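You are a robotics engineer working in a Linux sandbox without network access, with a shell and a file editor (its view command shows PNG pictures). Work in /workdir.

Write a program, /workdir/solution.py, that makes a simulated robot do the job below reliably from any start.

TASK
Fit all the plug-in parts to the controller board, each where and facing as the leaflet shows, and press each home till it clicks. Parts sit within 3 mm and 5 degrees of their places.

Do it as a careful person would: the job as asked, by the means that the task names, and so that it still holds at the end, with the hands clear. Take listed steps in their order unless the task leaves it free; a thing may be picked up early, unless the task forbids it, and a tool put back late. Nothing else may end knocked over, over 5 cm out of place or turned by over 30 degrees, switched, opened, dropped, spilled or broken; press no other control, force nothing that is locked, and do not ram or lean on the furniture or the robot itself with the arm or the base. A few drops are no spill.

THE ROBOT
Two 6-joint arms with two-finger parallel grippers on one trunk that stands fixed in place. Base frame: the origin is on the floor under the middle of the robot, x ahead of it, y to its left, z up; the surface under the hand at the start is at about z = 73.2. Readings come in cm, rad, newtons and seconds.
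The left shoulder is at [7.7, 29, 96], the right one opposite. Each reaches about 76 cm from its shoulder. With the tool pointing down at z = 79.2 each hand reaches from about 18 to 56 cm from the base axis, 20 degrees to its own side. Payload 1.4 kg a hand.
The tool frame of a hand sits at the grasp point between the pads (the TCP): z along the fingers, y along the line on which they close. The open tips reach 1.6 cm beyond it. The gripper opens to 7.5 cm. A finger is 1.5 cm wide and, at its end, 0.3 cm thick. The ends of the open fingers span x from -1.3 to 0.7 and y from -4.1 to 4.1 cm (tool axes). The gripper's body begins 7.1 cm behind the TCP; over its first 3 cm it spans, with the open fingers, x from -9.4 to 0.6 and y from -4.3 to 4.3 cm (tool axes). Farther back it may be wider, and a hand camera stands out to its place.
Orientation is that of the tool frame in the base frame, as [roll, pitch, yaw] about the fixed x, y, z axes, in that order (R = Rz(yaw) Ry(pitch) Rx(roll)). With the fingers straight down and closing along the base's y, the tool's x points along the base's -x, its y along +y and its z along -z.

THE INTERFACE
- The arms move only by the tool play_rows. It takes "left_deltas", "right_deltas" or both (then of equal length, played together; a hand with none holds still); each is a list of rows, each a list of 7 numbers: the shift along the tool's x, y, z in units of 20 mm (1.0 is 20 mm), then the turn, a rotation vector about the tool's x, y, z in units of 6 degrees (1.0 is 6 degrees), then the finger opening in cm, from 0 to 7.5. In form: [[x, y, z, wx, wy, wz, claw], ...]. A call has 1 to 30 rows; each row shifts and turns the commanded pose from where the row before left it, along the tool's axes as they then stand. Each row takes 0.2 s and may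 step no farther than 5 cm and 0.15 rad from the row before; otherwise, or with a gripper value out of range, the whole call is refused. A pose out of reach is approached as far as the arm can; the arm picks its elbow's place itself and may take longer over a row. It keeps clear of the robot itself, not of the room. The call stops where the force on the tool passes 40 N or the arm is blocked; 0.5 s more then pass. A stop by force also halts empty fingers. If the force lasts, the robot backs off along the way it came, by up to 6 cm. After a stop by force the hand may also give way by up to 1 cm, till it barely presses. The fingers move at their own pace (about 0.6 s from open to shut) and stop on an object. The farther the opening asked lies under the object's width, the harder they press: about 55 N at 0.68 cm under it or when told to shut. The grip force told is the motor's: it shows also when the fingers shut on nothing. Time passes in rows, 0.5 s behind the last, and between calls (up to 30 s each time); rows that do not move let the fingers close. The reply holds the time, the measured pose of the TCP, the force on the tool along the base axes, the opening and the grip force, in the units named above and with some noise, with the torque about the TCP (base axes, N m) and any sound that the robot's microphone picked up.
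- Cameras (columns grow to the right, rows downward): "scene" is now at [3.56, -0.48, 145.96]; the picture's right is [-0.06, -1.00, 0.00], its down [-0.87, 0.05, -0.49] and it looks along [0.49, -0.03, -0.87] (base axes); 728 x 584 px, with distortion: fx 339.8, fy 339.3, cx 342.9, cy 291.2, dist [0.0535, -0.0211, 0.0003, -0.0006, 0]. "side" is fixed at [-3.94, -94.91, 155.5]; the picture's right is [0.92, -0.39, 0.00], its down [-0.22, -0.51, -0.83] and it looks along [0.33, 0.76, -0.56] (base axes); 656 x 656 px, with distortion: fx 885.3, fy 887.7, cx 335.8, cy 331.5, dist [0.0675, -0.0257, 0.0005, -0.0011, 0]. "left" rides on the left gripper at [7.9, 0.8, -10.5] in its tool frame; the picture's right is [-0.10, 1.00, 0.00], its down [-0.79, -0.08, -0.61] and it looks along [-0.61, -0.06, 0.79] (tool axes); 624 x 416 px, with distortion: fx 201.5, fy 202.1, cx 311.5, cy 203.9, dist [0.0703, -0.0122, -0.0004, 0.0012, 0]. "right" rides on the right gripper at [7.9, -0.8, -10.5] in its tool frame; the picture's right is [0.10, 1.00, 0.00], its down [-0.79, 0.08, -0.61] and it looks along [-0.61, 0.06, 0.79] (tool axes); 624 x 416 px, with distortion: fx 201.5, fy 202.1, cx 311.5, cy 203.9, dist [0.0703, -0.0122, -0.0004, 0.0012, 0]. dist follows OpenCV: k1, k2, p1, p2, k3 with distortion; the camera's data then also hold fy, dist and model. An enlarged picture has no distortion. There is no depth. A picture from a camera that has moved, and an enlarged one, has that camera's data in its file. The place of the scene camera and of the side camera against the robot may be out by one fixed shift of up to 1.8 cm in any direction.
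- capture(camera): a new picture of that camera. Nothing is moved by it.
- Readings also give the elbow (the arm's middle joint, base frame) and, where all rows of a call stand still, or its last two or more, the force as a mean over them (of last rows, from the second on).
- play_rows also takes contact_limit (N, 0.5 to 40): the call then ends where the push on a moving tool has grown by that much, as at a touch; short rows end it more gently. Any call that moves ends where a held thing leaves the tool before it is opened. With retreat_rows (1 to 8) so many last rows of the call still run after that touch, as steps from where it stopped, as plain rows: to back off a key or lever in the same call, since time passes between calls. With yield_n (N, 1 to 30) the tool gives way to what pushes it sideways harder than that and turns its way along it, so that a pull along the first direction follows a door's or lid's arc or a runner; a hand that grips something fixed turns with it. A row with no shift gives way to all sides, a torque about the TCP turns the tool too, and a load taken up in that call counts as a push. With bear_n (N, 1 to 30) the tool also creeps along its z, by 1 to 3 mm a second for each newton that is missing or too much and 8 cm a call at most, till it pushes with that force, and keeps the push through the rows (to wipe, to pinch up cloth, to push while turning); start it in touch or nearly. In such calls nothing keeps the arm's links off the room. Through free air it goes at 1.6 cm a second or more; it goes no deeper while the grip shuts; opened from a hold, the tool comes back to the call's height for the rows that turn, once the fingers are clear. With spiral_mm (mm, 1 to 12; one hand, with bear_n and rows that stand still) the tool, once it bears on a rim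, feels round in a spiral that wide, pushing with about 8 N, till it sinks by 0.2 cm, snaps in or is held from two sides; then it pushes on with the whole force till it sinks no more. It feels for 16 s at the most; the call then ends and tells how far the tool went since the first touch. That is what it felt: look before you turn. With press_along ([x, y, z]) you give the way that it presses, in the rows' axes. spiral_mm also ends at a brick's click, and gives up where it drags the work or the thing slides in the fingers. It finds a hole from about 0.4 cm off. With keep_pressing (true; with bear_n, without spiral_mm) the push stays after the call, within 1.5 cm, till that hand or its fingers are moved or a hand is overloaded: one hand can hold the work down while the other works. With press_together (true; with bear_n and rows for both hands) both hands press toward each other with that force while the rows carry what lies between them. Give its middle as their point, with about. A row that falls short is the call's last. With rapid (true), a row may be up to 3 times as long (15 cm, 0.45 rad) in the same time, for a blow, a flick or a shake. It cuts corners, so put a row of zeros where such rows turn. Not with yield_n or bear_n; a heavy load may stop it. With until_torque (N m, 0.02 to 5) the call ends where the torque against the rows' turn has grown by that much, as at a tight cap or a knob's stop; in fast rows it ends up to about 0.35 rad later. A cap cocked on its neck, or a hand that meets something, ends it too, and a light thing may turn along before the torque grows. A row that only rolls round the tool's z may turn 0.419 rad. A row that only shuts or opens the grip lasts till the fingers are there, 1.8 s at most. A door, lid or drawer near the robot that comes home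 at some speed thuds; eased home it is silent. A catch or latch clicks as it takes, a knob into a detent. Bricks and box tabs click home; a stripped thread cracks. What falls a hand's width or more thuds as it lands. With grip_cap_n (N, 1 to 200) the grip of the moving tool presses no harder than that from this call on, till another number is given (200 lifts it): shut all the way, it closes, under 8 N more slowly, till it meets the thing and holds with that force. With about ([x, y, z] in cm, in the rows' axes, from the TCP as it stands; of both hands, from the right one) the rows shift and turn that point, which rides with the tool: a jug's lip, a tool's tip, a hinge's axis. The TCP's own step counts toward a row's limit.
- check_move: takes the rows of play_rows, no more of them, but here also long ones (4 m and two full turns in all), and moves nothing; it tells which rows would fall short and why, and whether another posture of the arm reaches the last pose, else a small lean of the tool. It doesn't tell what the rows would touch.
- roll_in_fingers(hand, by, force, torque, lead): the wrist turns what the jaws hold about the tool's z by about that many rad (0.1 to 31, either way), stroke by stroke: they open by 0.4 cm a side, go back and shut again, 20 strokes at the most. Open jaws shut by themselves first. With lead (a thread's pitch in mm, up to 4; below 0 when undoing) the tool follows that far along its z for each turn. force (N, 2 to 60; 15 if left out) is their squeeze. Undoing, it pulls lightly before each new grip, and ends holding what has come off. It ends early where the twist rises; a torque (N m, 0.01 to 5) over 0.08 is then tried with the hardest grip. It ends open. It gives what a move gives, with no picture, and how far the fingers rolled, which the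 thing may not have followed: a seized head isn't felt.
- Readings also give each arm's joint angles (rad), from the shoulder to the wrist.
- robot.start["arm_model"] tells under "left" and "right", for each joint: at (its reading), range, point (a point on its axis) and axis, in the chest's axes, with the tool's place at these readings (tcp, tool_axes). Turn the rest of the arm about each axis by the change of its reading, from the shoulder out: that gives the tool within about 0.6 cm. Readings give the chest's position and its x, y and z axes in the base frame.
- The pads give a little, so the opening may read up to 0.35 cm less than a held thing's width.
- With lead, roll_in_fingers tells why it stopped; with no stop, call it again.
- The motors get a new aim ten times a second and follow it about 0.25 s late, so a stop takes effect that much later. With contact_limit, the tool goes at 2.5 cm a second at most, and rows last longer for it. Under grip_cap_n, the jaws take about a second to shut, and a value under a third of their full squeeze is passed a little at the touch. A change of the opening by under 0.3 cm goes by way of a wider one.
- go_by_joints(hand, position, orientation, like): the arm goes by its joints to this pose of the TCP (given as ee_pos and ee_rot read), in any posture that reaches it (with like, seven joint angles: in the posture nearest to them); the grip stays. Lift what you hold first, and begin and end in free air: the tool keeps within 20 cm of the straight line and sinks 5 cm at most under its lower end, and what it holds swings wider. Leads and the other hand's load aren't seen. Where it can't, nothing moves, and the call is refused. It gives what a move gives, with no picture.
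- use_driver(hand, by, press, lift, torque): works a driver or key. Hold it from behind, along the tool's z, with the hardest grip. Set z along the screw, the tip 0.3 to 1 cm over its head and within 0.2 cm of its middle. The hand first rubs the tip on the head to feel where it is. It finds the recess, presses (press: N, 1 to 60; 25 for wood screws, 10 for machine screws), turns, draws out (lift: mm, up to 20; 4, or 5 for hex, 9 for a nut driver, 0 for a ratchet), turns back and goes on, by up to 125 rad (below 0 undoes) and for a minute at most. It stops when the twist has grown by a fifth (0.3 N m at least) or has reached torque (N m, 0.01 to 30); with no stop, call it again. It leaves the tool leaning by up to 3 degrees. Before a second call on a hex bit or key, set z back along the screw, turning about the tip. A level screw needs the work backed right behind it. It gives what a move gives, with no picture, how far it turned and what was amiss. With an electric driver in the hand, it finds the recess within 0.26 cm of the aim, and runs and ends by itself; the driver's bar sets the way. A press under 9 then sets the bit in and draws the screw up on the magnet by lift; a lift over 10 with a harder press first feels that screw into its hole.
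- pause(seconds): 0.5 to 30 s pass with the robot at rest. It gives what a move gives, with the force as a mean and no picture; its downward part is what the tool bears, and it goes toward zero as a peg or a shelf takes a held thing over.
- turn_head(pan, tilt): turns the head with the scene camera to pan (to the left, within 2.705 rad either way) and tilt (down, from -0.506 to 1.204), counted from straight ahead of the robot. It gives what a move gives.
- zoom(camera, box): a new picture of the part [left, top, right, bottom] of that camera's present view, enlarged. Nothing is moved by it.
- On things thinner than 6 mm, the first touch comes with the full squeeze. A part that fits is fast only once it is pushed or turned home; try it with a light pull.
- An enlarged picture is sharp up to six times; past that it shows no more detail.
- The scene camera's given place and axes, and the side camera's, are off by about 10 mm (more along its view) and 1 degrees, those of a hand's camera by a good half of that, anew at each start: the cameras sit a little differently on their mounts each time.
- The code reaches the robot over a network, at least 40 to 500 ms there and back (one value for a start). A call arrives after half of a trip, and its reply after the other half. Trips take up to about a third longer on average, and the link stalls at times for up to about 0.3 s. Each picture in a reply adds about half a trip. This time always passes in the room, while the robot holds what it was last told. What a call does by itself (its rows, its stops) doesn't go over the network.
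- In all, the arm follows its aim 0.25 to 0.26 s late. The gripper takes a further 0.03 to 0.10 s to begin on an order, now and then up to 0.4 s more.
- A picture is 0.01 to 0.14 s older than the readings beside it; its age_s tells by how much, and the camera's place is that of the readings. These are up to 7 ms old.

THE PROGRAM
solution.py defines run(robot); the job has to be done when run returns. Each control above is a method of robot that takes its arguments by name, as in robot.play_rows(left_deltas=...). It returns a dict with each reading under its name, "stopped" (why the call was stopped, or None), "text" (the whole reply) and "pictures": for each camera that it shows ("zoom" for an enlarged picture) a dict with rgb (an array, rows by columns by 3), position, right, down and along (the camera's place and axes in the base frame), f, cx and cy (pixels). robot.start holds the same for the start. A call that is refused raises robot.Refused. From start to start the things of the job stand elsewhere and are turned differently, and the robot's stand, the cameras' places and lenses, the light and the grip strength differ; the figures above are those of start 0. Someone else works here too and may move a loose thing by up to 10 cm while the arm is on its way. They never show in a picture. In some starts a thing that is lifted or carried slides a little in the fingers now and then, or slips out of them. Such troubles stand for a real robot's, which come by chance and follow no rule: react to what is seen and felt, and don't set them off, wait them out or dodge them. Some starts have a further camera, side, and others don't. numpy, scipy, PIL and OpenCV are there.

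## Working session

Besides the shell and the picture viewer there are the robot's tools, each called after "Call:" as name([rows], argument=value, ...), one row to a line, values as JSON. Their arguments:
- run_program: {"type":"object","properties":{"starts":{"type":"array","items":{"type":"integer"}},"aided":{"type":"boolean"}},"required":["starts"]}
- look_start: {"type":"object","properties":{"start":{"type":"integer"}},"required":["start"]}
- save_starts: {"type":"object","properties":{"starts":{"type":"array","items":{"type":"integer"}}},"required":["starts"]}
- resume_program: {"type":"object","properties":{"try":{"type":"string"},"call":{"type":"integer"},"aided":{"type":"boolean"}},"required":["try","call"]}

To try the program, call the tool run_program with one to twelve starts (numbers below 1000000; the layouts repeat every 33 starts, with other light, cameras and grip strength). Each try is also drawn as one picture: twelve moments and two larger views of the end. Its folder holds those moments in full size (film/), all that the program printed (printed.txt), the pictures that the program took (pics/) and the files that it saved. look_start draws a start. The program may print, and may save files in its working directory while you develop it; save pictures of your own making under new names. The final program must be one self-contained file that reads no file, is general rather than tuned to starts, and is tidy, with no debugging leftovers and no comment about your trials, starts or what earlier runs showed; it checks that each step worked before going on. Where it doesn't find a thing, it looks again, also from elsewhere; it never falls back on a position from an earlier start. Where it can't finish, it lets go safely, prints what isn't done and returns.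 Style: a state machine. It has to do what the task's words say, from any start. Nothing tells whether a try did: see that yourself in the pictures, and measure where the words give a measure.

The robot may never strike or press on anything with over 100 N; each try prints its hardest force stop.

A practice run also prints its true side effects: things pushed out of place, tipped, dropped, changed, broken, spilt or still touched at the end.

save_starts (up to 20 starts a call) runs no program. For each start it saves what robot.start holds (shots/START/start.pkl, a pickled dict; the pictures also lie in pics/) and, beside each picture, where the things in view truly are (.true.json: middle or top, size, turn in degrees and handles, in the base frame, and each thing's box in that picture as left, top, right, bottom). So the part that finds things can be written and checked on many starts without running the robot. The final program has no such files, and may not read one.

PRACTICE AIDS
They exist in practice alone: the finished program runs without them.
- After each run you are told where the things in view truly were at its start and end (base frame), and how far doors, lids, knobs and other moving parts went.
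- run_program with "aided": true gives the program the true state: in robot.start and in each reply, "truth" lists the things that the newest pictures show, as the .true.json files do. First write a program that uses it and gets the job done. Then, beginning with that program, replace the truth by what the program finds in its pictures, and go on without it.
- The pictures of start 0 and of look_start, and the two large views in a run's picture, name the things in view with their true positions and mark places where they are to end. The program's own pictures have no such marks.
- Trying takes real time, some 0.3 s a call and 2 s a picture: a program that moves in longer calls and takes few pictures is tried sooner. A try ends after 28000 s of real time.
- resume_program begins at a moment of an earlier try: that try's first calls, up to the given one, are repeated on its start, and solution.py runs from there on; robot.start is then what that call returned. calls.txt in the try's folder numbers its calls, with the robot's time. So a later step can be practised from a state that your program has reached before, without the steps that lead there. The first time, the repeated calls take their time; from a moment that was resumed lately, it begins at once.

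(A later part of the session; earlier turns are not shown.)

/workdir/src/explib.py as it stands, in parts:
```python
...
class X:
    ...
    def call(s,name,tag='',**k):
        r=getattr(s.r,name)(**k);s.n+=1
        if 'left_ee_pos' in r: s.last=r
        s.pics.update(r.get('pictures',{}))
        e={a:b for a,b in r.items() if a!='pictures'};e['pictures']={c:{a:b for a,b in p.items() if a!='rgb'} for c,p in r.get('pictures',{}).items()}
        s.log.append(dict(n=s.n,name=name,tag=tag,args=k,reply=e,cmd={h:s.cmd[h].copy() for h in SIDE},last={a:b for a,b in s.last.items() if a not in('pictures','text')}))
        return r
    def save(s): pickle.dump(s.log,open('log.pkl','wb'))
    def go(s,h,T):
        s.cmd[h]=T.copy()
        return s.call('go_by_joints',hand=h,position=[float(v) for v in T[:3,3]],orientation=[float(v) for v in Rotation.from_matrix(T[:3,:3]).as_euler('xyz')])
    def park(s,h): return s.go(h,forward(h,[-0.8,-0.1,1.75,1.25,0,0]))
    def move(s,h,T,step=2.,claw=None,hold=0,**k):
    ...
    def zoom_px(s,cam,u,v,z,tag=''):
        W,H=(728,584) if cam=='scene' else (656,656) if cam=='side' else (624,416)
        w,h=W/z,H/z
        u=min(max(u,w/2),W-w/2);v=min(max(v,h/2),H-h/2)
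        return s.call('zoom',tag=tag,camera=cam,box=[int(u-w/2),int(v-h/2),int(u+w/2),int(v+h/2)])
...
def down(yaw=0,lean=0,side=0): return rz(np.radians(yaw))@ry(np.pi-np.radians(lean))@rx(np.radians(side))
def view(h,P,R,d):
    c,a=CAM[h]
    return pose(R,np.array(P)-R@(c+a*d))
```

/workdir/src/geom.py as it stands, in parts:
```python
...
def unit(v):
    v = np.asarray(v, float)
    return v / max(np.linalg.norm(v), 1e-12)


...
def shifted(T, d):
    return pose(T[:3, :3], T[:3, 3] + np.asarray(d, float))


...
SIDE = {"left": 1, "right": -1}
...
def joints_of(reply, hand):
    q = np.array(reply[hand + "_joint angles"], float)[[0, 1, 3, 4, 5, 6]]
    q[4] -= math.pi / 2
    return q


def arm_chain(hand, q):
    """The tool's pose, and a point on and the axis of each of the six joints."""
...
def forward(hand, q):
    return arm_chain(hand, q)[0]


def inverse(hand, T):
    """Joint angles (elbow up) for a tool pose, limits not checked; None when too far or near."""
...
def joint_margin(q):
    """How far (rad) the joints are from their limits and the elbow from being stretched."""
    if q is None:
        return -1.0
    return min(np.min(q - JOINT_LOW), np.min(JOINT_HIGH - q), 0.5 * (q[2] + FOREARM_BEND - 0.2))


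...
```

Call:
run_program(starts=[0])

```text
start 0: the program ran to its end; ended at 60 s after 86 calls; force stops 0; side effects: none; picture: runs/007_start0/film.png
truly, at the start (base frame, cm): stepper driver middle [36.1, 13.1, 74.3], turned -87.0 degrees; stepper driver middle [49.2, -4.5, 75.4], turned -175.0 degrees; stepper driver middle [59.4, 1.1, 74.3], turned -116.0 degrees; stepper driver middle [44.2, 5.0, 75.3], turned 64.0 degrees; processor module middle [40.1, -1.6, 75.2], turned -126.0 degrees; relay middle [34.2, 1.8, 74.9], turned 76.0 degrees; memory card middle [54.8, 28.0, 75.0], turned -90.0 degrees; terminal plug middle [37.1, -22.4, 74.2], turned -21.0 degrees; terminal plug middle [59.2, -3.9, 74.2], turned 90.0 degrees; terminal plug middle [29.4, -14.1, 74.2], turned -58.0 degrees; flat fuse middle [38.2, -14.7, 73.4], turned -4.0 degrees; flat fuse middle [51.3, -11.0, 74.2], turned -49.0 degrees; fan bridge middle [54.1, -26.0, 75.8], turned -90.0 degrees; nozzle pack middle [47.5, 44.5, 74.1], turned -170.0 degrees
truly, at the end (base frame, cm): stepper driver middle [36.1, 13.1, 74.3], turned -87.0 degrees; stepper driver middle [49.2, -4.5, 75.4], turned -175.0 degrees; stepper driver middle [59.4, 1.1, 74.3], turned -116.0 degrees; stepper driver middle [44.2, 5.0, 75.3], turned 64.0 degrees; processor module middle [40.1, -1.6, 75.2], turned -126.0 degrees; relay middle [34.2, 1.8, 74.9], turned 76.0 degrees; memory card middle [54.8, 28.0, 75.0], turned -90.0 degrees; terminal plug middle [37.1, -22.4, 74.2], turned -21.0 degrees; terminal plug middle [59.2, -3.9, 74.2], turned 90.0 degrees; terminal plug middle [29.4, -14.1, 74.2], turned -58.0 degrees; flat fuse middle [38.2, -14.7, 73.4], turned -4.0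 degrees; flat fuse middle [51.3, -11.0, 74.2], turned -49.0 degrees; fan bridge middle [54.1, -26.0, 75.8], turned -90.0 degrees; teal spares box right lid wing middle [36.8, 64.5, 73.3], turned to 0.0 degrees (shut 90.0, open 0.0); nozzle pack middle [47.5, 44.5, 74.1], turned -170.0 degrees; teal spares box lid flap middle [47.0, 56.0, 73.3], turned to 0.0 degrees (shut 90.0, open 0.0)
truly, parts that move: teal spares box right lid wing turns from 90 (shut) to 0 (open) degrees: 0 at the start, 0 to 0 on the way, 0 at the end; teal spares box lid flap turns from 90 (shut) to 0 (open) degrees: 0 at the start, 0 to 0 on the way, 0 at the end
. 0.] [0.05 0.38 0.36] [1.01 0.35 0.89] [3.4, 2.2, 1.1]
40 step [-0.2  0.   0. ] [-0.21  0.19  0.12] [0.6  0.81 0.89] [3.0, 2.1, 0.7]
41 step [0. 0. 0.] [-0.27  0.08  0.03] [0.49 0.98 0.77] [0.7, 0.7, -0.2]
42 step [0.  0.1 0. ] [-0.29  0.11  0.03] [0.48 0.98 0.89] [1.4, 1.3, -0.7]
43 step [0.  0.2 0. ] [-0.32  0.18  0.05] [0.48 0.98 0.89] [-0.1, -0.4, 0.5]
44 step [0.  0.3 0. ] [-0.38  0.23  0.04] [0.48 1.09 0.77] [-0.9, -2.4, 0.1]
45 step [0.  0.4 0. ] [-0.38  0.25  0.04] [0.48 1.09 0.77] [-2.9, -2.8, -0.6]
46 step [0.  0.6 0. ] [-0.26  0.39  0.17] [0.66 0.81 0.6 ] [-4.3, -3.8, -1.2]
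47 step [0.  0.8 0. ] [0.05 0.65 0.5 ] [1.06 0.12 0.49] [-5.5, -4.4, 0.3]
48 step [0.  0.6 0. ] [0.09 0.68 0.51] [1.18 0.   0.44] [-3.5, -2.9, -0.3]
49 step [0.  0.4 0. ] [0.14 0.66 0.51] [1.18 0.   0.44] [1.6, 1.1, 0.2]
50 step [0.  0.2 0. ] [-0.02  0.51  0.35] [1.01 0.29 0.38] [2.2, 2.4, 1.8]
51 step [0. 0. 0.] [-0.25  0.22  0.07] [0.49 0.92 0.2 ] [3.4, 2.9, 1.1]
52 step [ 0.  -0.2  0. ] [-0.34  0.1  -0.07] [0.38 1.2  0.2 ] [3.3, 1.6, -0.8]
53 step [0. 0. 0.] [-0.41  0.11 -0.08] [0.32 1.2  0.2 ] [2.0, 1.9, 1.1]
54 step [0.  0.  0.1] [-0.41  0.11 -0.08] [0.32 1.2  0.26] [0.3, -0.3, -1.2]
55 step [0.  0.  0.2] [-0.42  0.11 -0.07] [0.32 1.2  0.26] [-0.2, 1.1, 0.2]
56 step [0.  0.  0.3] [-0.42  0.11 -0.07] [0.32 1.2  0.26] [-0.5, -0.5, -0.5]
57 step [0.  0.  0.4] [-0.39  0.08 -0.06] [0.32 1.2  0.2 ] [-0.3, -0.2, 0.2]
58 step [0.  0.  0.6] [-0.39  0.06 -0.04] [0.32 1.2  0.2 ] [-0.1, -0.2, -1.5]
59 step [0.  0.  0.8] [-0.42  0.06 -0.03] [0.26 1.32 0.2 ] [-1.7, -1.0, -1.0]
60 step [0.  0.  0.6] [-0.41  0.08 -0.03] [0.32 1.2  0.2 ] [-0.9, -0.4, -0.8]
61 step [0.  0.  0.4] [-0.41  0.12 -0.03] [0.32 1.2  0.32] [1.2, 0.6, -0.5]
62 step [0.  0.  0.2] [-0.36  0.08 -0.04] [0.32 1.09 0.2 ] [0.2, 0.8, 0.5]
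63 step [0. 0. 0.] [-0.34  0.09 -0.04] [0.38 1.09 0.2 ] [1.8, 1.6, -0.2]
64 step [ 0.   0.  -0.2] [-0.34  0.08 -0.04] [0.32 1.09 0.2 ] [1.7, 1.0, 1.0]
65 step [0. 0. 0.] [-0.34  0.08 -0.04] [0.32 1.09 0.2 ] [0.9, 0.6, 0.2]
67 left 0 0 0 [-0.65 -0.65  0.18] [1.07 0.02 2.5 ] [-7.0, 4.7, -1.4]
skip left 0 -15 0
70 left -60 0 0 [-0.24 -0.67  0.68] [ 0.03 -1.72 -4.33] [-6.9, 4.0, -0.6]
skip left -110 0 0
73 left 45 10 0 [-0.23 -0.21  0.91] [1.45 1.26 4.05] [-4.5, 6.2, 0.3]
76 left 0 25 0 [-0.76  0.66 -1.14] [-2.13  3.42 -1.35] [4.4, -3.7, -1.6]
79 left -30 10 20 [1.33 0.95 0.27] [-4.23 -2.69 -4.39] [-5.3, 2.5, 0.1]
82 left -30 10 -20 [-1.18 -1.81  0.32] [ 5.46 -1.03  2.99] [-5.3, 4.1, -0.4]
```

```bash
cd /workdir; cat runs/007_start0/printed.txt; ls runs/007_start0/pics/*png | wc -l
```

```text
5 right 0 0 0 [-0.71  0.29  0.32] [-0.49  0.01 -2.33] [-6.1, -3.1, -0.9]
skip right 0 -15 0
8 right 60 0 0 [-0.32  0.61  0.71] [ 0.37 -1.36  4.22] [-6.8, -3.8, -0.9]
11 right 110 0 0 [-0.23  0.56  0.92] [ 1.84 -0.74  3.81] [-8.3, -4.1, 0.0]
14 right -45 10 0 [-0.76 -0.63 -1.58] [ 2.53  1.69 -4.11] [6.6, 5.9, -0.7]
17 right 0 25 0 [-0.69 -0.61 -1.06] [2.   3.71 1.89] [3.5, 3.2, -2.0]
20 right 30 10 20 [0.   1.38 0.32] [-2.28 -2.69  3.39] [-3.7, -4.0, 1.1]
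23 right 30 10 -20 [ 0.03 -1.89 -1.53] [4.32 3.13 4.55] [6.1, 1.2, -0.5]
zero [-0.28  0.55  0.75] [-4.8, -3.0, -0.9] []
zero [-0.27  0.55  0.75] [-5.0, -4.4, -0.6] []
zero [-0.25  0.54  0.75] [-6.1, -2.8, -0.1] []
30 step [0.1 0.  0. ] [-0.16  0.59  0.76] [ 1.53 -0.38  1.3 ] [-7.0, -5.0, -1.0]
31 step [0.2 0.  0. ] [-0.03  0.69  0.74] [ 1.64 -0.5   1.3 ] [-6.2, -3.7, 0.1]
32 step [0.3 0.  0. ] [-0.02  0.68  0.74] [ 1.64 -0.5   1.3 ] [-6.3, -3.2, 0.3]
33 step [0.4 0.  0. ] [0.06 0.64 0.74] [ 1.53 -0.38  1.24] [-6.7, -3.8, 0.3]
34 step [0.6 0.  0. ] [0.29 0.62 0.73] [ 1.59 -0.5   1.02] [-6.4, -4.2, -1.6]
35 step [0.8 0.  0. ] [0.55 0.67 0.76] [ 1.64 -0.56  0.84] [-6.9, -4.4, -0.6]
36 step [0.6 0.  0. ] [0.53 0.64 0.77] [ 1.64 -0.5   0.84] [-3.1, -2.2, 0.8]
37 step [0.4 0.  0. ] [0.53 0.64 0.77] [ 1.64 -0.56  0.84] [-0.8, -0.6, 0.8]
38 step [0.2 0.  0. ] [0.46 0.59 0.7 ] [ 1.53 -0.39  0.78] [1.6, 1.4, 0.1]
39 step [0. 0. 0.] [0.05 0.38 0.36] [1.01 0.35 0.89] [3.4, 2.2, 1.1]
40 step [-0.2  0.   0. ] [-0.21  0.19  0.12] [0.6  0.81 0.89] [3.0, 2.1, 0.7]
41 step [0. 0. 0.] [-0.27  0.08  0.03] [0.49 0.98 0.77] [0.7, 0.7, -0.2]
42 step [0.  0.1 0. ] [-0.29  0.11  0.03] [0.48 0.98 0.89] [1.4, 1.3, -0.7]
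43 step [0.  0.2 0. ] [-0.32  0.18  0.05] [0.48 0.98 0.89] [-0.1, -0.4, 0.5]
44 step [0.  0.3 0. ] [-0.38  0.23  0.04] [0.48 1.09 0.77] [-0.9, -2.4, 0.1]
45 step [0.  0.4 0. ] [-0.38  0.25  0.04] [0.48 1.09 0.77] [-2.9, -2.8, -0.6]
46 step [0.  0.6 0. ] [-0.26  0.39  0.17] [0.66 0.81 0.6 ] [-4.3, -3.8, -1.2]
47 step [0.  0.8 0. ] [0.05 0.65 0.5 ] [1.06 0.12 0.49] [-5.5, -4.4, 0.3]
48 step [0.  0.6 0. ] [0.09 0.68 0.51] [1.18 0.   0.44] [-3.5, -2.9, -0.3]
49 step [0.  0.4 0. ] [0.14 0.66 0.51] [1.18 0.   0.44] [1.6, 1.1, 0.2]
50 step [0.  0.2 0. ] [-0.02  0.51  0.35] [1.01 0.29 0.38] [2.2, 2.4, 1.8]
51 step [0. 0. 0.] [-0.25  0.22  0.07] [0.49 0.92 0.2 ] [3.4, 2.9, 1.1]
52 step [ 0.  -0.2  0. ] [-0.34  0.1  -0.07] [0.38 1.2  0.2 ] [3.3, 1.6, -0.8]
53 step [0. 0. 0.] [-0.41  0.11 -0.08] [0.32 1.2  0.2 ] [2.0, 1.9, 1.1]
54 step [0.  0.  0.1] [-0.41  0.11 -0.08] [0.32 1.2  0.26] [0.3, -0.3, -1.2]
55 step [0.  0.  0.2] [-0.42  0.11 -0.07] [0.32 1.2  0.26] [-0.2, 1.1, 0.2]
56 step [0.  0.  0.3] [-0.42  0.11 -0.07] [0.32 1.2  0.26] [-0.5, -0.5, -0.5]
57 step [0.  0.  0.4] [-0.39  0.08 -0.06] [0.32 1.2  0.2 ] [-0.3, -0.2, 0.2]
58 step [0.  0.  0.6] [-0.39  0.06 -0.04] [0.32 1.2  0.2 ] [-0.1, -0.2, -1.5]
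59 step [0.  0.  0.8] [-0.42  0.06 -0.03] [0.26 1.32 0.2 ] [-1.7, -1.0, -1.0]
60 step [0.  0.  0.6] [-0.41  0.08 -0.03] [0.32 1.2  0.2 ] [-0.9, -0.4, -0.8]
61 step [0.  0.  0.4] [-0.41  0.12 -0.03] [0.32 1.2  0.32] [1.2, 0.6, -0.5]
62 step [0.  0.  0.2] [-0.36  0.08 -0.04] [0.32 1.09 0.2 ] [0.2, 0.8, 0.5]
63 step [0. 0. 0.] [-0.34  0.09 -0.04] [0.38 1.09 0.2 ] [1.8, 1.6, -0.2]
64 step [ 0.   0.  -0.2] [-0.34  0.08 -0.04] [0.32 1.09 0.2 ] [1.7, 1.0, 1.0]
65 step [0. 0. 0.] [-0.34  0.08 -0.04] [0.32 1.09 0.2 ] [0.9, 0.6, 0.2]
67 left 0 0 0 [-0.65 -0.65  0.18] [1.07 0.02 2.5 ] [-7.0, 4.7, -1.4]
skip left 0 -15 0
70 left -60 0 0 [-0.24 -0.67  0.68] [ 0.03 -1.72 -4.33] [-6.9, 4.0, -0.6]
skip left -110 0 0
73 left 45 10 0 [-0.23 -0.21  0.91] [1.45 1.26 4.05] [-4.5, 6.2, 0.3]
76 left 0 25 0 [-0.76  0.66 -1.14] [-2.13  3.42 -1.35] [4.4, -3.7, -1.6]
79 left -30 10 20 [1.33 0.95 0.27] [-4.23 -2.69 -4.39] [-5.3, 2.5, 0.1]
82 left -30 10 -20 [-1.18 -1.81  0.32] [ 5.46 -1.03  2.99] [-5.3, 4.1, -0.4]
31
```

```bash
cd /workdir; cat > t2.py <<'E'
import sys;sys.path.insert(0,'/workdir/src')
from explib import *
L=pickle.load(open('runs/007_start0/log.pkl','rb'))
np.set_printoptions(precision=0,suppress=True,linewidth=160)
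for e in L:
    if e['name'] in('go_by_joints','play_rows'):
        h=e['args'].get('hand') or ('left' if 'left_deltas' in e['args'] else 'right')
        r=e['reply'];qc=inverse(h,e['cmd'][h]);q=joints_of(r,h)
        T,P,A=arm_chain(h,q)
        tau=np.array([A[i]@(np.cross((T[:3,3]-P[i])/100,r[h+'_force'])+r[h+'_wrist_torque']) for i in range(6)])
        if e['n']<42 or e['n']>65: print(e['n'],h[0],r['t'],(qc*1000).round().astype(int),((qc-q)*1000).round().astype(int),(tau*100).round().astype(int))
print(L[30]['reply']['text']);print(L[30]['reply'].keys())
E
python3 t2.py; ls runs/007_start0/pics/*png | xargs -n1 basename | tr '\n' ' '
```

```text
1 l 1.7 [-800 -100 1750 1250    0    0] [ -4 -21  19 -24  -3 -28] [  14  -30 -127  -78  -12    7]
2 r 3.3 [-800 -100 1750 1250    0    0] [ -2 -18  19   7 -24 -30] [   7  -28 -100  -69   -3   10]
5 r 6.2 [ 617  932 1048 1162    0  617] [-15  24 -31  10   7  25] [ 70 117 208 155 -16 -17]
8 r 7.5 [ 569  959  996 1186    0 -479] [ -5  27 -18  15   5 -79] [  7 124 227 178 -10  18]
11 r 8.8 [  554  1079   769  1293     0 -1366] [-10  34 -27  28   4 -76] [  6 101 223 216 -17  44]
14 r 10.7 [ 733  979  991 1163  174 1518] [  7 -40  10 -15  26  71] [ -14  -99 -237 -213   -9   37]
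17 r 12.3 [ 830  474 1916  447  317  781] [ 11 -37  22 -54  26 -43] [ -10    7 -128 -103   -4   18]
20 r 13.5 [ 807  744 1417  914  383  301] [-10  27 -23  52  22 -46] [-26  14 142 121   5  -7]
23 r 14.7 [ 384  691 1535  793 -370 -147] [ 17 -42  15 -27 -80 -46] [ -77  -63 -192 -138   28    1]
26 r 16.0 [ 617  932 1048 1162    0  617] [-10  26 -20  43  46  64] [ 60  94 214 178 -21 -19]
27 r 17.1 [ 617  932 1048 1162    0  617] [ -8  24 -11   8  18  15] [ 35 101 174 130  -9 -16]
28 r 18.3 [ 617  932 1048 1162    0  617] [ -8  23 -11   8  18  15] [ -5  96 191 150   4 -24]
29 r 19.4 [ 617  932 1048 1162    0  617] [ -8  23 -11   8  18  15] [ 79  78 182 154 -27 -15]
30 r 20.2 [ 616  936 1040 1166    0  616] [ -9  23 -12  11  18  14] [ 32 136 254 196  -6 -27]
31 r 21.0 [ 615  940 1032 1170    0  615] [-10  20  -6   9  18  13] [ 52  78 195 171 -17 -20]
32 r 21.7 [ 614  944 1024 1173    0  614] [-11  24 -14  12  18  12] [ 74  63 181 163 -23 -19]
33 r 22.6 [ 613  949 1016 1177    0  613] [-10  26 -17  13  18  11] [ 64  73 202 181 -22 -22]
34 r 23.4 [ 610  958  999 1185    0  610] [-10  28 -20  16  18   8] [ 38 155 242 176  -6 -21]
35 r 24.1 [ 608  967  982 1192    0  608] [ -8  26 -16  14  18   6] [ 47 119 233 192 -13 -25]
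36 r 24.9 [ 610  958  999 1185    0  610] [-6 17 -1  7 18  8] [ 14   9  86  93 -14 -13]
37 r 25.6 [ 613  949 1016 1177    0  613] [-3 10 16  1 18 11] [  6 -24   8  25  -7  -6]
38 r 26.4 [ 615  940 1032 1170    0  615] [-1  1 27 -6 18 13] [  8 -34 -65 -55 -12   2]
39 r 27.2 [ 617  932 1048 1162    0  617] [ -1  -5  25 -13  18  15] [ -14  -94 -134  -91   -5    5]
40 r 28.1 [ 620  923 1063 1155    0  620] [  2 -14  28 -20  18  18] [  -3  -67 -109  -77   -7    1]
41 r 28.9 [ 617  932 1048 1162    0  617] [ -1  -5  10 -14  18  15] [ 11  -2 -22 -23  -6  -3]
66 r 48.9 [-800 -100 1750 1250    0    0] [ -4 -14  13  16  -7 -30] [  -1  -31 -120  -83   -2    5]
67 l 50.6 [ 666 1035  853 1253    0  666] [-16  17 -28  21  16  27] [ 64 159 244 191 -14 -23]
70 l 51.9 [ 619 1063  801 1278    0 -428] [ -4  26 -18  20  12 -79] [ 21 114 207 183 -17  20]
73 l 53.5 [ 777 1116  728 1295  175 1562] [  2  27 -19  17  22  77] [-40  79 178 181  15 -45]
76 l 55.2 [ 881  550 1792  511  332  832] [  7 -35  15 -49  22 -39] [ -36  -24 -172 -132    8   23]
79 l 56.4 [ 447  729 1469  797 -361  -80] [ 14  24 -22  45 -68 -78] [ 18  66 186 132  -4   7]
82 l 57.6 [ 852  840 1247 1007  386  350] [-21  28 -22  37  83  46] [ 45  97 208 154 -24  -9]
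85 l 58.8 [ 666 1035  853 1253    0  666] [  8  31 -30  45 -47  36] [-41 107 222 198  25 -32]
86 l 60.5 [-800 -100 1750 1250    0    0] [ -2 -13  19   9 -12 -30] [ 10 -15 -81 -61  -6   8]
t: 21.0
left_ee_pos: [23.92, 48.34, 101.78]
left_ee_rot: [-3.14, 0.216, -2.326]
left_force: [1.1, 1.8, 1.3]
left_wrist_torque: [-0.02, 0.03, 0.04]
left_gripper_width: 7.48
left_grasp_force: 0.0
left_joint angles: [-0.798, -0.082, 0.0, 1.738, 1.267, 1.573, 0.016]
left_elbow: [5.92, 29.83, 122.25]
right_ee_pos: [40.76, -1.49, 84.22]
right_ee_rot: [3.113, 0.009, -3.119]
right_force: [-6.2, -3.7, 0.1]
right_wrist_torque: [0.06, 0.01, 0.04]
right_gripper_width: 7.49
right_grasp_force: 0.1
right_joint angles: [0.625, 0.92, 0.0, 1.038, 1.161, 1.553, 0.602]
right_elbow: [24.45, -16.44, 112.12]
right joints allow a turn about the tool's z of: [1.396, -2.793]
chest position: [-0.0, -0.01, 96.0]
chest axes: [[1.0, 0.0, 0.0], [0.0, 1.0, 0.0], [0.0, 0.0, 1.0]]
head pan, tilt: [-0.002, 1.051]
dict_keys(['stopped', 'text', 't', 'left_ee_pos', 'left_ee_rot', 'left_force', 'left_wrist_torque', 'left_gripper_width', 'left_grasp_force', 'left_joint angles', 'left_elbow', 'right_ee_pos', 'right_ee_rot', 'right_force', 'right_wrist_torque', 'right_gripper_width', 'right_grasp_force', 'right_joint angles', 'right_elbow', "right joints allow a turn about the tool's z of", 'chest position', 'chest axes', 'head pan, tilt', 'pictures'])
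000_left.png 000_right.png 000_scene.png 000_side.png 004_scene.png 006_right.png 007_zoom.png 009_right.png 010_zoom.png 012_right.png 013_zoom.png 016_right.png 017_zoom.png 019_right.png 020_zoom.png 022_right.png 023_zoom.png 025_right.png 026_zoom.png 076_left.png 077_zoom.png 079_left.png 080_zoom.png 082_left.png 083_zoom.png 086_left.png 087_zoom.png 089_left.png 090_zoom.png 092_left.png 093_zoom.png 
```

```bash
cd /workdir; cat > mont.py <<'E'
import cv2,numpy as np,sys
# mont.py out cols scale files...
out,cols,sc=sys.argv[1],int(sys.argv[2]),float(sys.argv[3]);ims=[]
for f in sys.argv[4:]:
    im=cv2.imread(f)
    if im is None: print('missing',f);continue
    im=cv2.resize(im,None,fx=sc,fy=sc,interpolation=cv2.INTER_AREA if sc<1 else cv2.INTER_CUBIC)
    cv2.putText(im,f.split('/')[-1][:-4],(3,14),0,0.5,(0,255,255),1);ims.append(im)
H=max(i.shape[0] for i in ims);W=max(i.shape[1] for i in ims)
rows=(len(ims)+cols-1)//cols;M=np.zeros((rows*H,cols*W,3),np.uint8)
for k,i in enumerate(ims): M[k//cols*H:k//cols*H+i.shape[0],k%cols*W:k%cols*W+i.shape[1]]=i
cv2.imwrite(out,M,[cv2.IMWRITE_JPEG_QUALITY,92])
E
cd runs/007_start0/pics; python3 ../../../mont.py /workdir/tmp/m.jpg 2 1 006_right.png 007_zoom.png 010_zoom.png 013_zoom.png
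```

```text
(no output)
```

View /workdir/tmp/m.jpg

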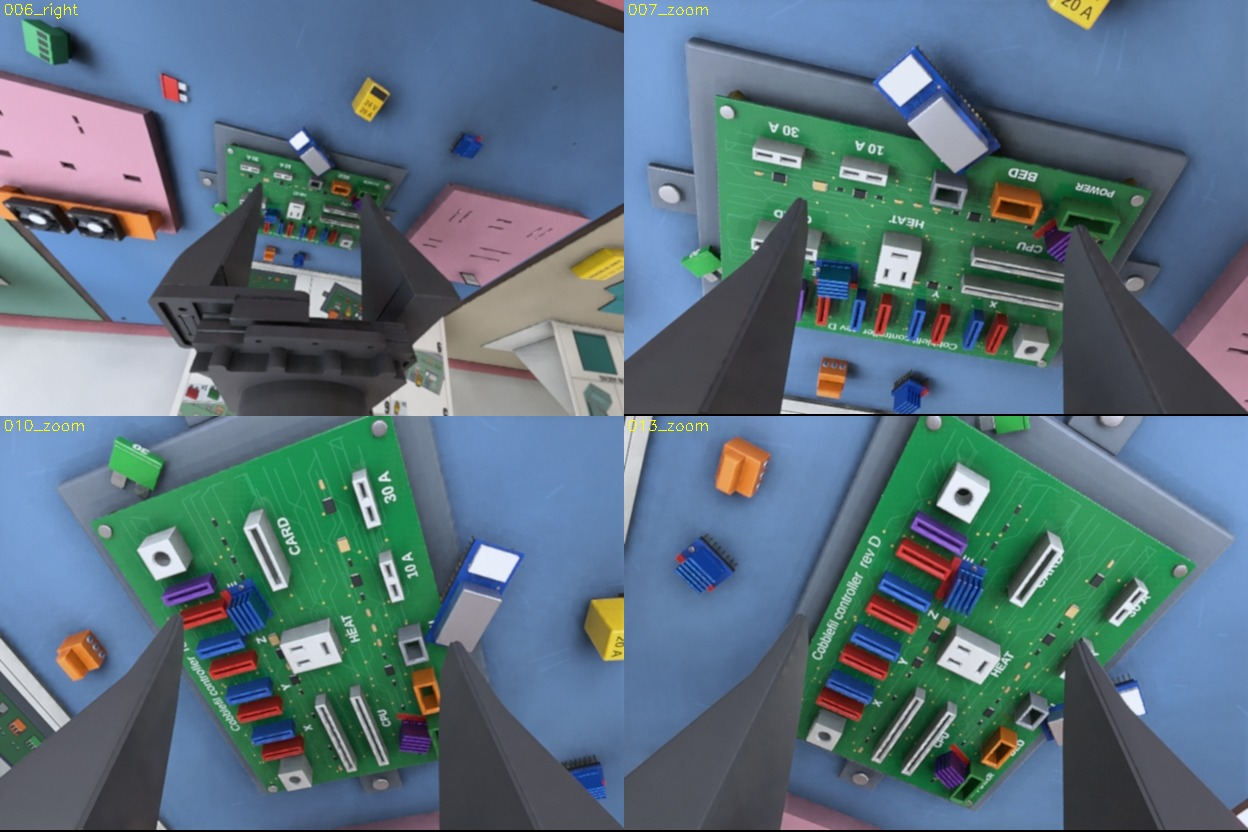

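```bash
cd /workdir
cat > solution.py <<'E'
import sys;sys.path.insert(0,'/workdir/src')
from explib import *
def run(robot):
    x=X(robot)
    x.park('left');x.park('right')
    x.call('turn_head',pan=0,tilt=1.05);x.call('capture',camera='scene')
    jobs={'left':[('driver',(36.1,13.1,74.3),17,5),('relay',(34.2,1.8,74.9),18,4.5),('cpu',(40.1,-1.6,75.2),18,4),('card',(54.8,28,75.3),18,5)],
      'right':[('green',(37.1,-22.4,74.2),17,5),('grey',(29.4,-14.1,74.2),17,5),('fuse',(38.2,-14.7,73.4),17,5),('bridge',(54.1,-26,76),24,2.6)]}
    for h,l in jobs.items():
        s=SIDE[h]
        for name,P,d,z in l:
            k=0
            for yaw,lean in ((-110,0),(-70,20),(-30,25),(10,-20),(50,20),(90,10),(0,10)):
                T=view(h,P,down(s*yaw-s*15,lean,0),d+abs(lean)*.12)
                if T[2,3]<78.8: T=view(h,P,down(s*yaw-s*15,lean,0),d+abs(lean)*.12+3)
                if joint_margin(inverse(h,T))<0.03 or T[2,3]<77.5: continue
                try:
                    x.go(h,shifted(T,[0,0,3]))
                except robot.Refused as e:
                    print(name,yaw,e);continue
                x.move(h,T,hold=3)
                x.zoom_px(h,312,204,z,name);k+=1
                x.move(h,shifted(T,[0,0,4]),step=4)
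            print(name,k)
        x.park(h)
    x.save()
E
```

```text
(no output)
```

Call:
run_program(starts=[0])

```text
start 0: the program ran to its end; ended at 181 s after 198 calls; force stops 0; side effects: none; picture: runs/008_start0/film.png
truly, at the start (base frame, cm): stepper driver middle [36.1, 13.1, 74.3], turned -87.0 degrees; stepper driver middle [49.2, -4.5, 75.4], turned -175.0 degrees; stepper driver middle [59.4, 1.1, 74.3], turned -116.0 degrees; stepper driver middle [44.2, 5.0, 75.3], turned 64.0 degrees; processor module middle [40.1, -1.6, 75.2], turned -126.0 degrees; relay middle [34.2, 1.8, 74.9], turned 76.0 degrees; memory card middle [54.8, 28.0, 75.0], turned -90.0 degrees; terminal plug middle [37.1, -22.4, 74.2], turned -21.0 degrees; terminal plug middle [59.2, -3.9, 74.2], turned 90.0 degrees; terminal plug middle [29.4, -14.1, 74.2], turned -58.0 degrees; flat fuse middle [38.2, -14.7, 73.4], turned -4.0 degrees; flat fuse middle [51.3, -11.0, 74.2], turned -49.0 degrees; fan bridge middle [54.1, -26.0, 75.8], turned -90.0 degrees; nozzle pack middle [47.5, 44.5, 74.1], turned -170.0 degrees
truly, at the end (base frame, cm): stepper driver middle [36.1, 13.1, 74.3], turned -87.0 degrees; stepper driver middle [49.2, -4.5, 75.4], turned -175.0 degrees; stepper driver middle [59.4, 1.1, 74.3], turned -116.0 degrees; stepper driver middle [44.2, 5.0, 75.3], turned 64.0 degrees; processor module middle [40.1, -1.6, 75.2], turned -126.0 degrees; relay middle [34.2, 1.8, 74.9], turned 76.0 degrees; memory card middle [54.8, 28.0, 75.0], turned -90.0 degrees; terminal plug middle [37.1, -22.4, 74.2], turned -21.0 degrees; terminal plug middle [59.2, -3.9, 74.2], turned 90.0 degrees; terminal plug middle [29.4, -14.1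, 74.2], turned -58.0 degrees; flat fuse middle [38.2, -14.7, 73.4], turned -4.0 degrees; flat fuse middle [51.3, -11.0, 74.2], turned -49.0 degrees; fan bridge middle [54.1, -26.0, 75.8], turned -90.0 degrees; teal spares box right lid wing middle [36.8, 64.5, 73.3], turned to 0.0 degrees (shut 90.0, open 0.0); nozzle pack middle [47.5, 44.5, 74.1], turned -170.0 degrees; teal spares box lid flap middle [47.0, 56.0, 73.3], turned to 0.0 degrees (shut 90.0, open 0.0)
truly, parts that move: teal spares box right lid wing turns from 90 (shut) to 0 (open) degrees: 0 at the start, 0 to 0 on the way, 0 at the end; teal spares box lid flap turns from 90 (shut) to 0 (open) degrees: 0 at the start, 0 to 0 on the way, 0 at the end; teal spares box left lid wing turns from 90 (shut) to 0 (open) degrees: 0 at the start, 0 to 0 on the way, 0 at the end; teal spares box lid turns from 90 (shut) to 0 (open) degrees: -0 at the start, -0 to -0 on the way, -0 at the end
driver 7
relay 6
cpu 5
card 5
green 7
grey 6
fuse 7
bridge 5
```

```bash
cd /workdir/runs/008_start0/pics;  python3 /workdir/mont.py /workdir/tmp/m.jpg 4 0.62 $(ls *zoom.png | head -24);python3 /workdir/mont.py /workdir/tmp/m2.jpg 4 0.62 $(ls *zoom.png | tail -n +25)
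```

```text
(no output)
```

View /workdir/tmp/m.jpg

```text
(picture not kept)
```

View /workdir/tmp/m2.jpg

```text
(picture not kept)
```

```bash
cd /workdir
cat > crop.py <<'E'
import cv2,numpy as np,sys
# crop.py out cols half scale file:u:v ...
out,cols,half,sc=sys.argv[1],int(sys.argv[2]),int(sys.argv[3]),float(sys.argv[4]);ims=[]
for a in sys.argv[5:]:
    f,u,v=a.split(':');im=cv2.imread(f);u=int(u);v=int(v)
    im=cv2.copyMakeBorder(im,half,half,half,half,0)[v:v+2*half,u:u+2*half]
    im=cv2.resize(im,None,fx=sc,fy=sc,interpolation=cv2.INTER_CUBIC)
    im=(255*(im/255.)**0.75).astype(np.uint8)
    cv2.putText(im,a.split('/')[-1],(3,14),0,0.45,(0,255,255),1);ims.append(im)
H,W=ims[0].shape[:2]
rows=(len(ims)+cols-1)//cols;M=np.zeros((rows*H,cols*W,3),np.uint8)
for k,i in enumerate(ims): M[k//cols*H:k//cols*H+H,k%cols*W:k%cols*W+W]=i
cv2.imwrite(out,M,[cv2.IMWRITE_JPEG_QUALITY,92])
E
cd runs/008_start0/pics; python3 /workdir/crop.py /workdir/tmp/m.jpg 4 80 2.4 007_zoom.png:285:180 012_zoom.png:272:187 016_zoom.png:268:178 035_zoom.png:262:170 026_zoom.png:282:165 021_zoom.png:278:148 044_zoom.png:272:205 049_zoom.png:277:195 125_zoom.png:332:200 134_zoom.png:268:185 188_zoom.png:292:162 193_zoom.png:255:182
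```

```text
(no output)
```

View /workdir/tmp/m.jpg

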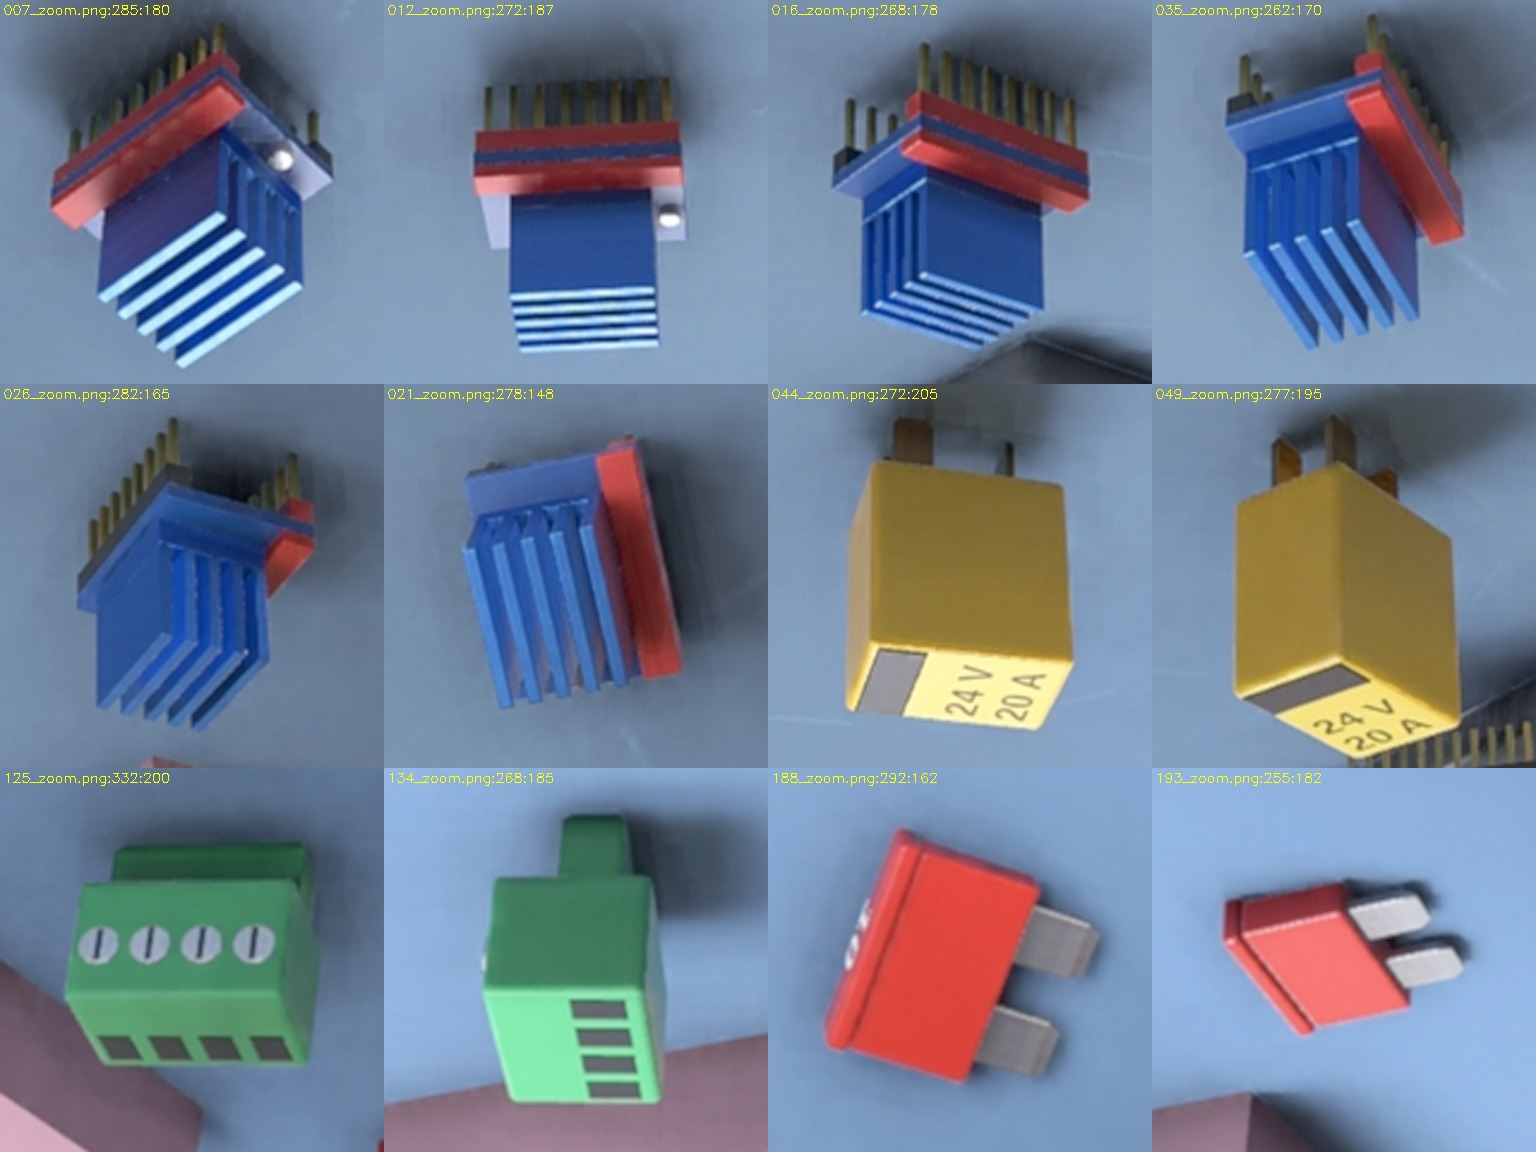

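```bash
cd /workdir; cat > t3.py <<'E'
import sys;sys.path.insert(0,'/workdir/src')
from explib import *
import json
c=json.load(open('runs/004_start0/pics/009_zoom.json'))
R=np.array([c['right'],c['down'],c['along']]).T;o=np.array(c['position'])
def bp(u,v,z):
    d=R@[(u-c['cx'])/c['f'],(v-c['cy'])/c['f'],1];return o+d*(z-o[2])/d[2]
C=np.array([bp(*p,74.3) for p in ((156,203),(579,184),(610,439),(155,464))]);print(C,[np.linalg.norm(C[i]-C[i-1]) for i in range(4)])
ctr=C.mean(0);ex=unit(C[1]-C[0]+C[2]-C[3]);ey=np.cross([0,0,1],ex);print(ctr,np.degrees(np.arctan2(ex[1],ex[0])))
def b(u,v,h): p=bp(u,v,74.3+h)-ctr;return np.array([p@ex,p@ey])
for n,h,pts in (('plate',-.7,((124,199),(610,175),(649,482),(121,510))),('tab',-.8,((69,331),(121,378),(631,298),(683,347))),('bolt',-.6,((93,350),(657,320))),('screw',.1,((167,211),(569,190),(597,426),(167,449))),
 ('postL',1,((184,222),(219,251),(201,238))),('postR',1,((522,206),(557,233),(540,219))),
 ('red',.85,((241,216),(255,259),(313,213),(327,256),(384,209),(400,252),(456,205),(471,248))),('blue',.85,((272,215),(285,258),(344,211),(358,254),(415,207),(430,250),(487,204),(502,247))),
 ('cpu',.85,((190,300),(315,306),(189,338),(316,344))),('heat',.9,((374,285),(418,332),(387,297),(405,297),(397,322))),('card',1,((484,295),(554,308))),
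 ('power',.9,((184,402),(244,420))),('bed',.9,((272,396),(319,415))),('fan',.9,((351,393),(386,411))),('10',.8,((433,395),(481,405))),('30',.8,((518,391),(567,400)))):
    print(n,[b(*p,h).round(2).tolist() for p in pts])
E
python3 t3.py; cd runs/007_start0/pics; python3 /workdir/crop.py /workdir/tmp/m.jpg 3 100 2.5 010_zoom.png:330:200 010_zoom.png:200:170 010_zoom.png:390:110 007_zoom.png:400:220 007_zoom.png:210:170 013_zoom.png:340:130
```

```text
[[54.52  8.59 74.3 ]
 [54.45 -9.31 74.3 ]
 [42.11 -9.41 74.3 ]
 [42.04  8.53 74.3 ]] [np.float64(12.476446622645142), np.float64(17.903317914477967), np.float64(12.340906593614749), np.float64(17.93890361031752)]
[48.28 -0.4  74.3 ] -90.01741006506974
plate [[-10.45, 7.02], [10.37, 7.06], [10.45, -7.81], [-10.32, -7.83]]
tab [[-12.61, 0.6], [-10.44, -1.77], [10.64, 0.85], [12.52, -1.64]]
bolt [[-11.58, -0.49], [11.57, -0.41]]
screw [[-8.52, 5.73], [8.45, 5.82], [8.54, -5.61], [-8.45, -5.65]]
postL [[-7.7, 4.5], [-6.27, 2.98], [-7.0, 3.66]]
postR [[6.32, 4.49], [7.66, 3.05], [7.01, 3.79]]
red [[-5.36, 4.77], [-4.81, 2.6], [-2.37, 4.75], [-1.85, 2.57], [0.59, 4.77], [1.15, 2.59], [3.59, 4.8], [4.07, 2.62]]
blue [[-4.07, 4.74], [-3.58, 2.57], [-1.08, 4.77], [-0.58, 2.6], [1.88, 4.8], [2.38, 2.62], [4.88, 4.78], [5.35, 2.59]]
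cpu [[-7.47, 0.76], [-2.42, 0.18], [-7.51, -1.04], [-2.43, -1.62]]
heat [[0.01, 1.01], [1.68, -1.33], [0.51, 0.41], [1.24, 0.36], [0.86, -0.81]]
card [[4.44, 0.21], [7.22, -0.58]]
power [[-7.7, -4.02], [-5.35, -4.97]]
bed [[-4.23, -3.95], [-2.4, -4.92]]
fan [[-1.11, -4.0], [0.23, -4.89]]
10 [[2.12, -4.22], [3.98, -4.78]]
30 [[5.49, -4.23], [7.39, -4.76]]
```

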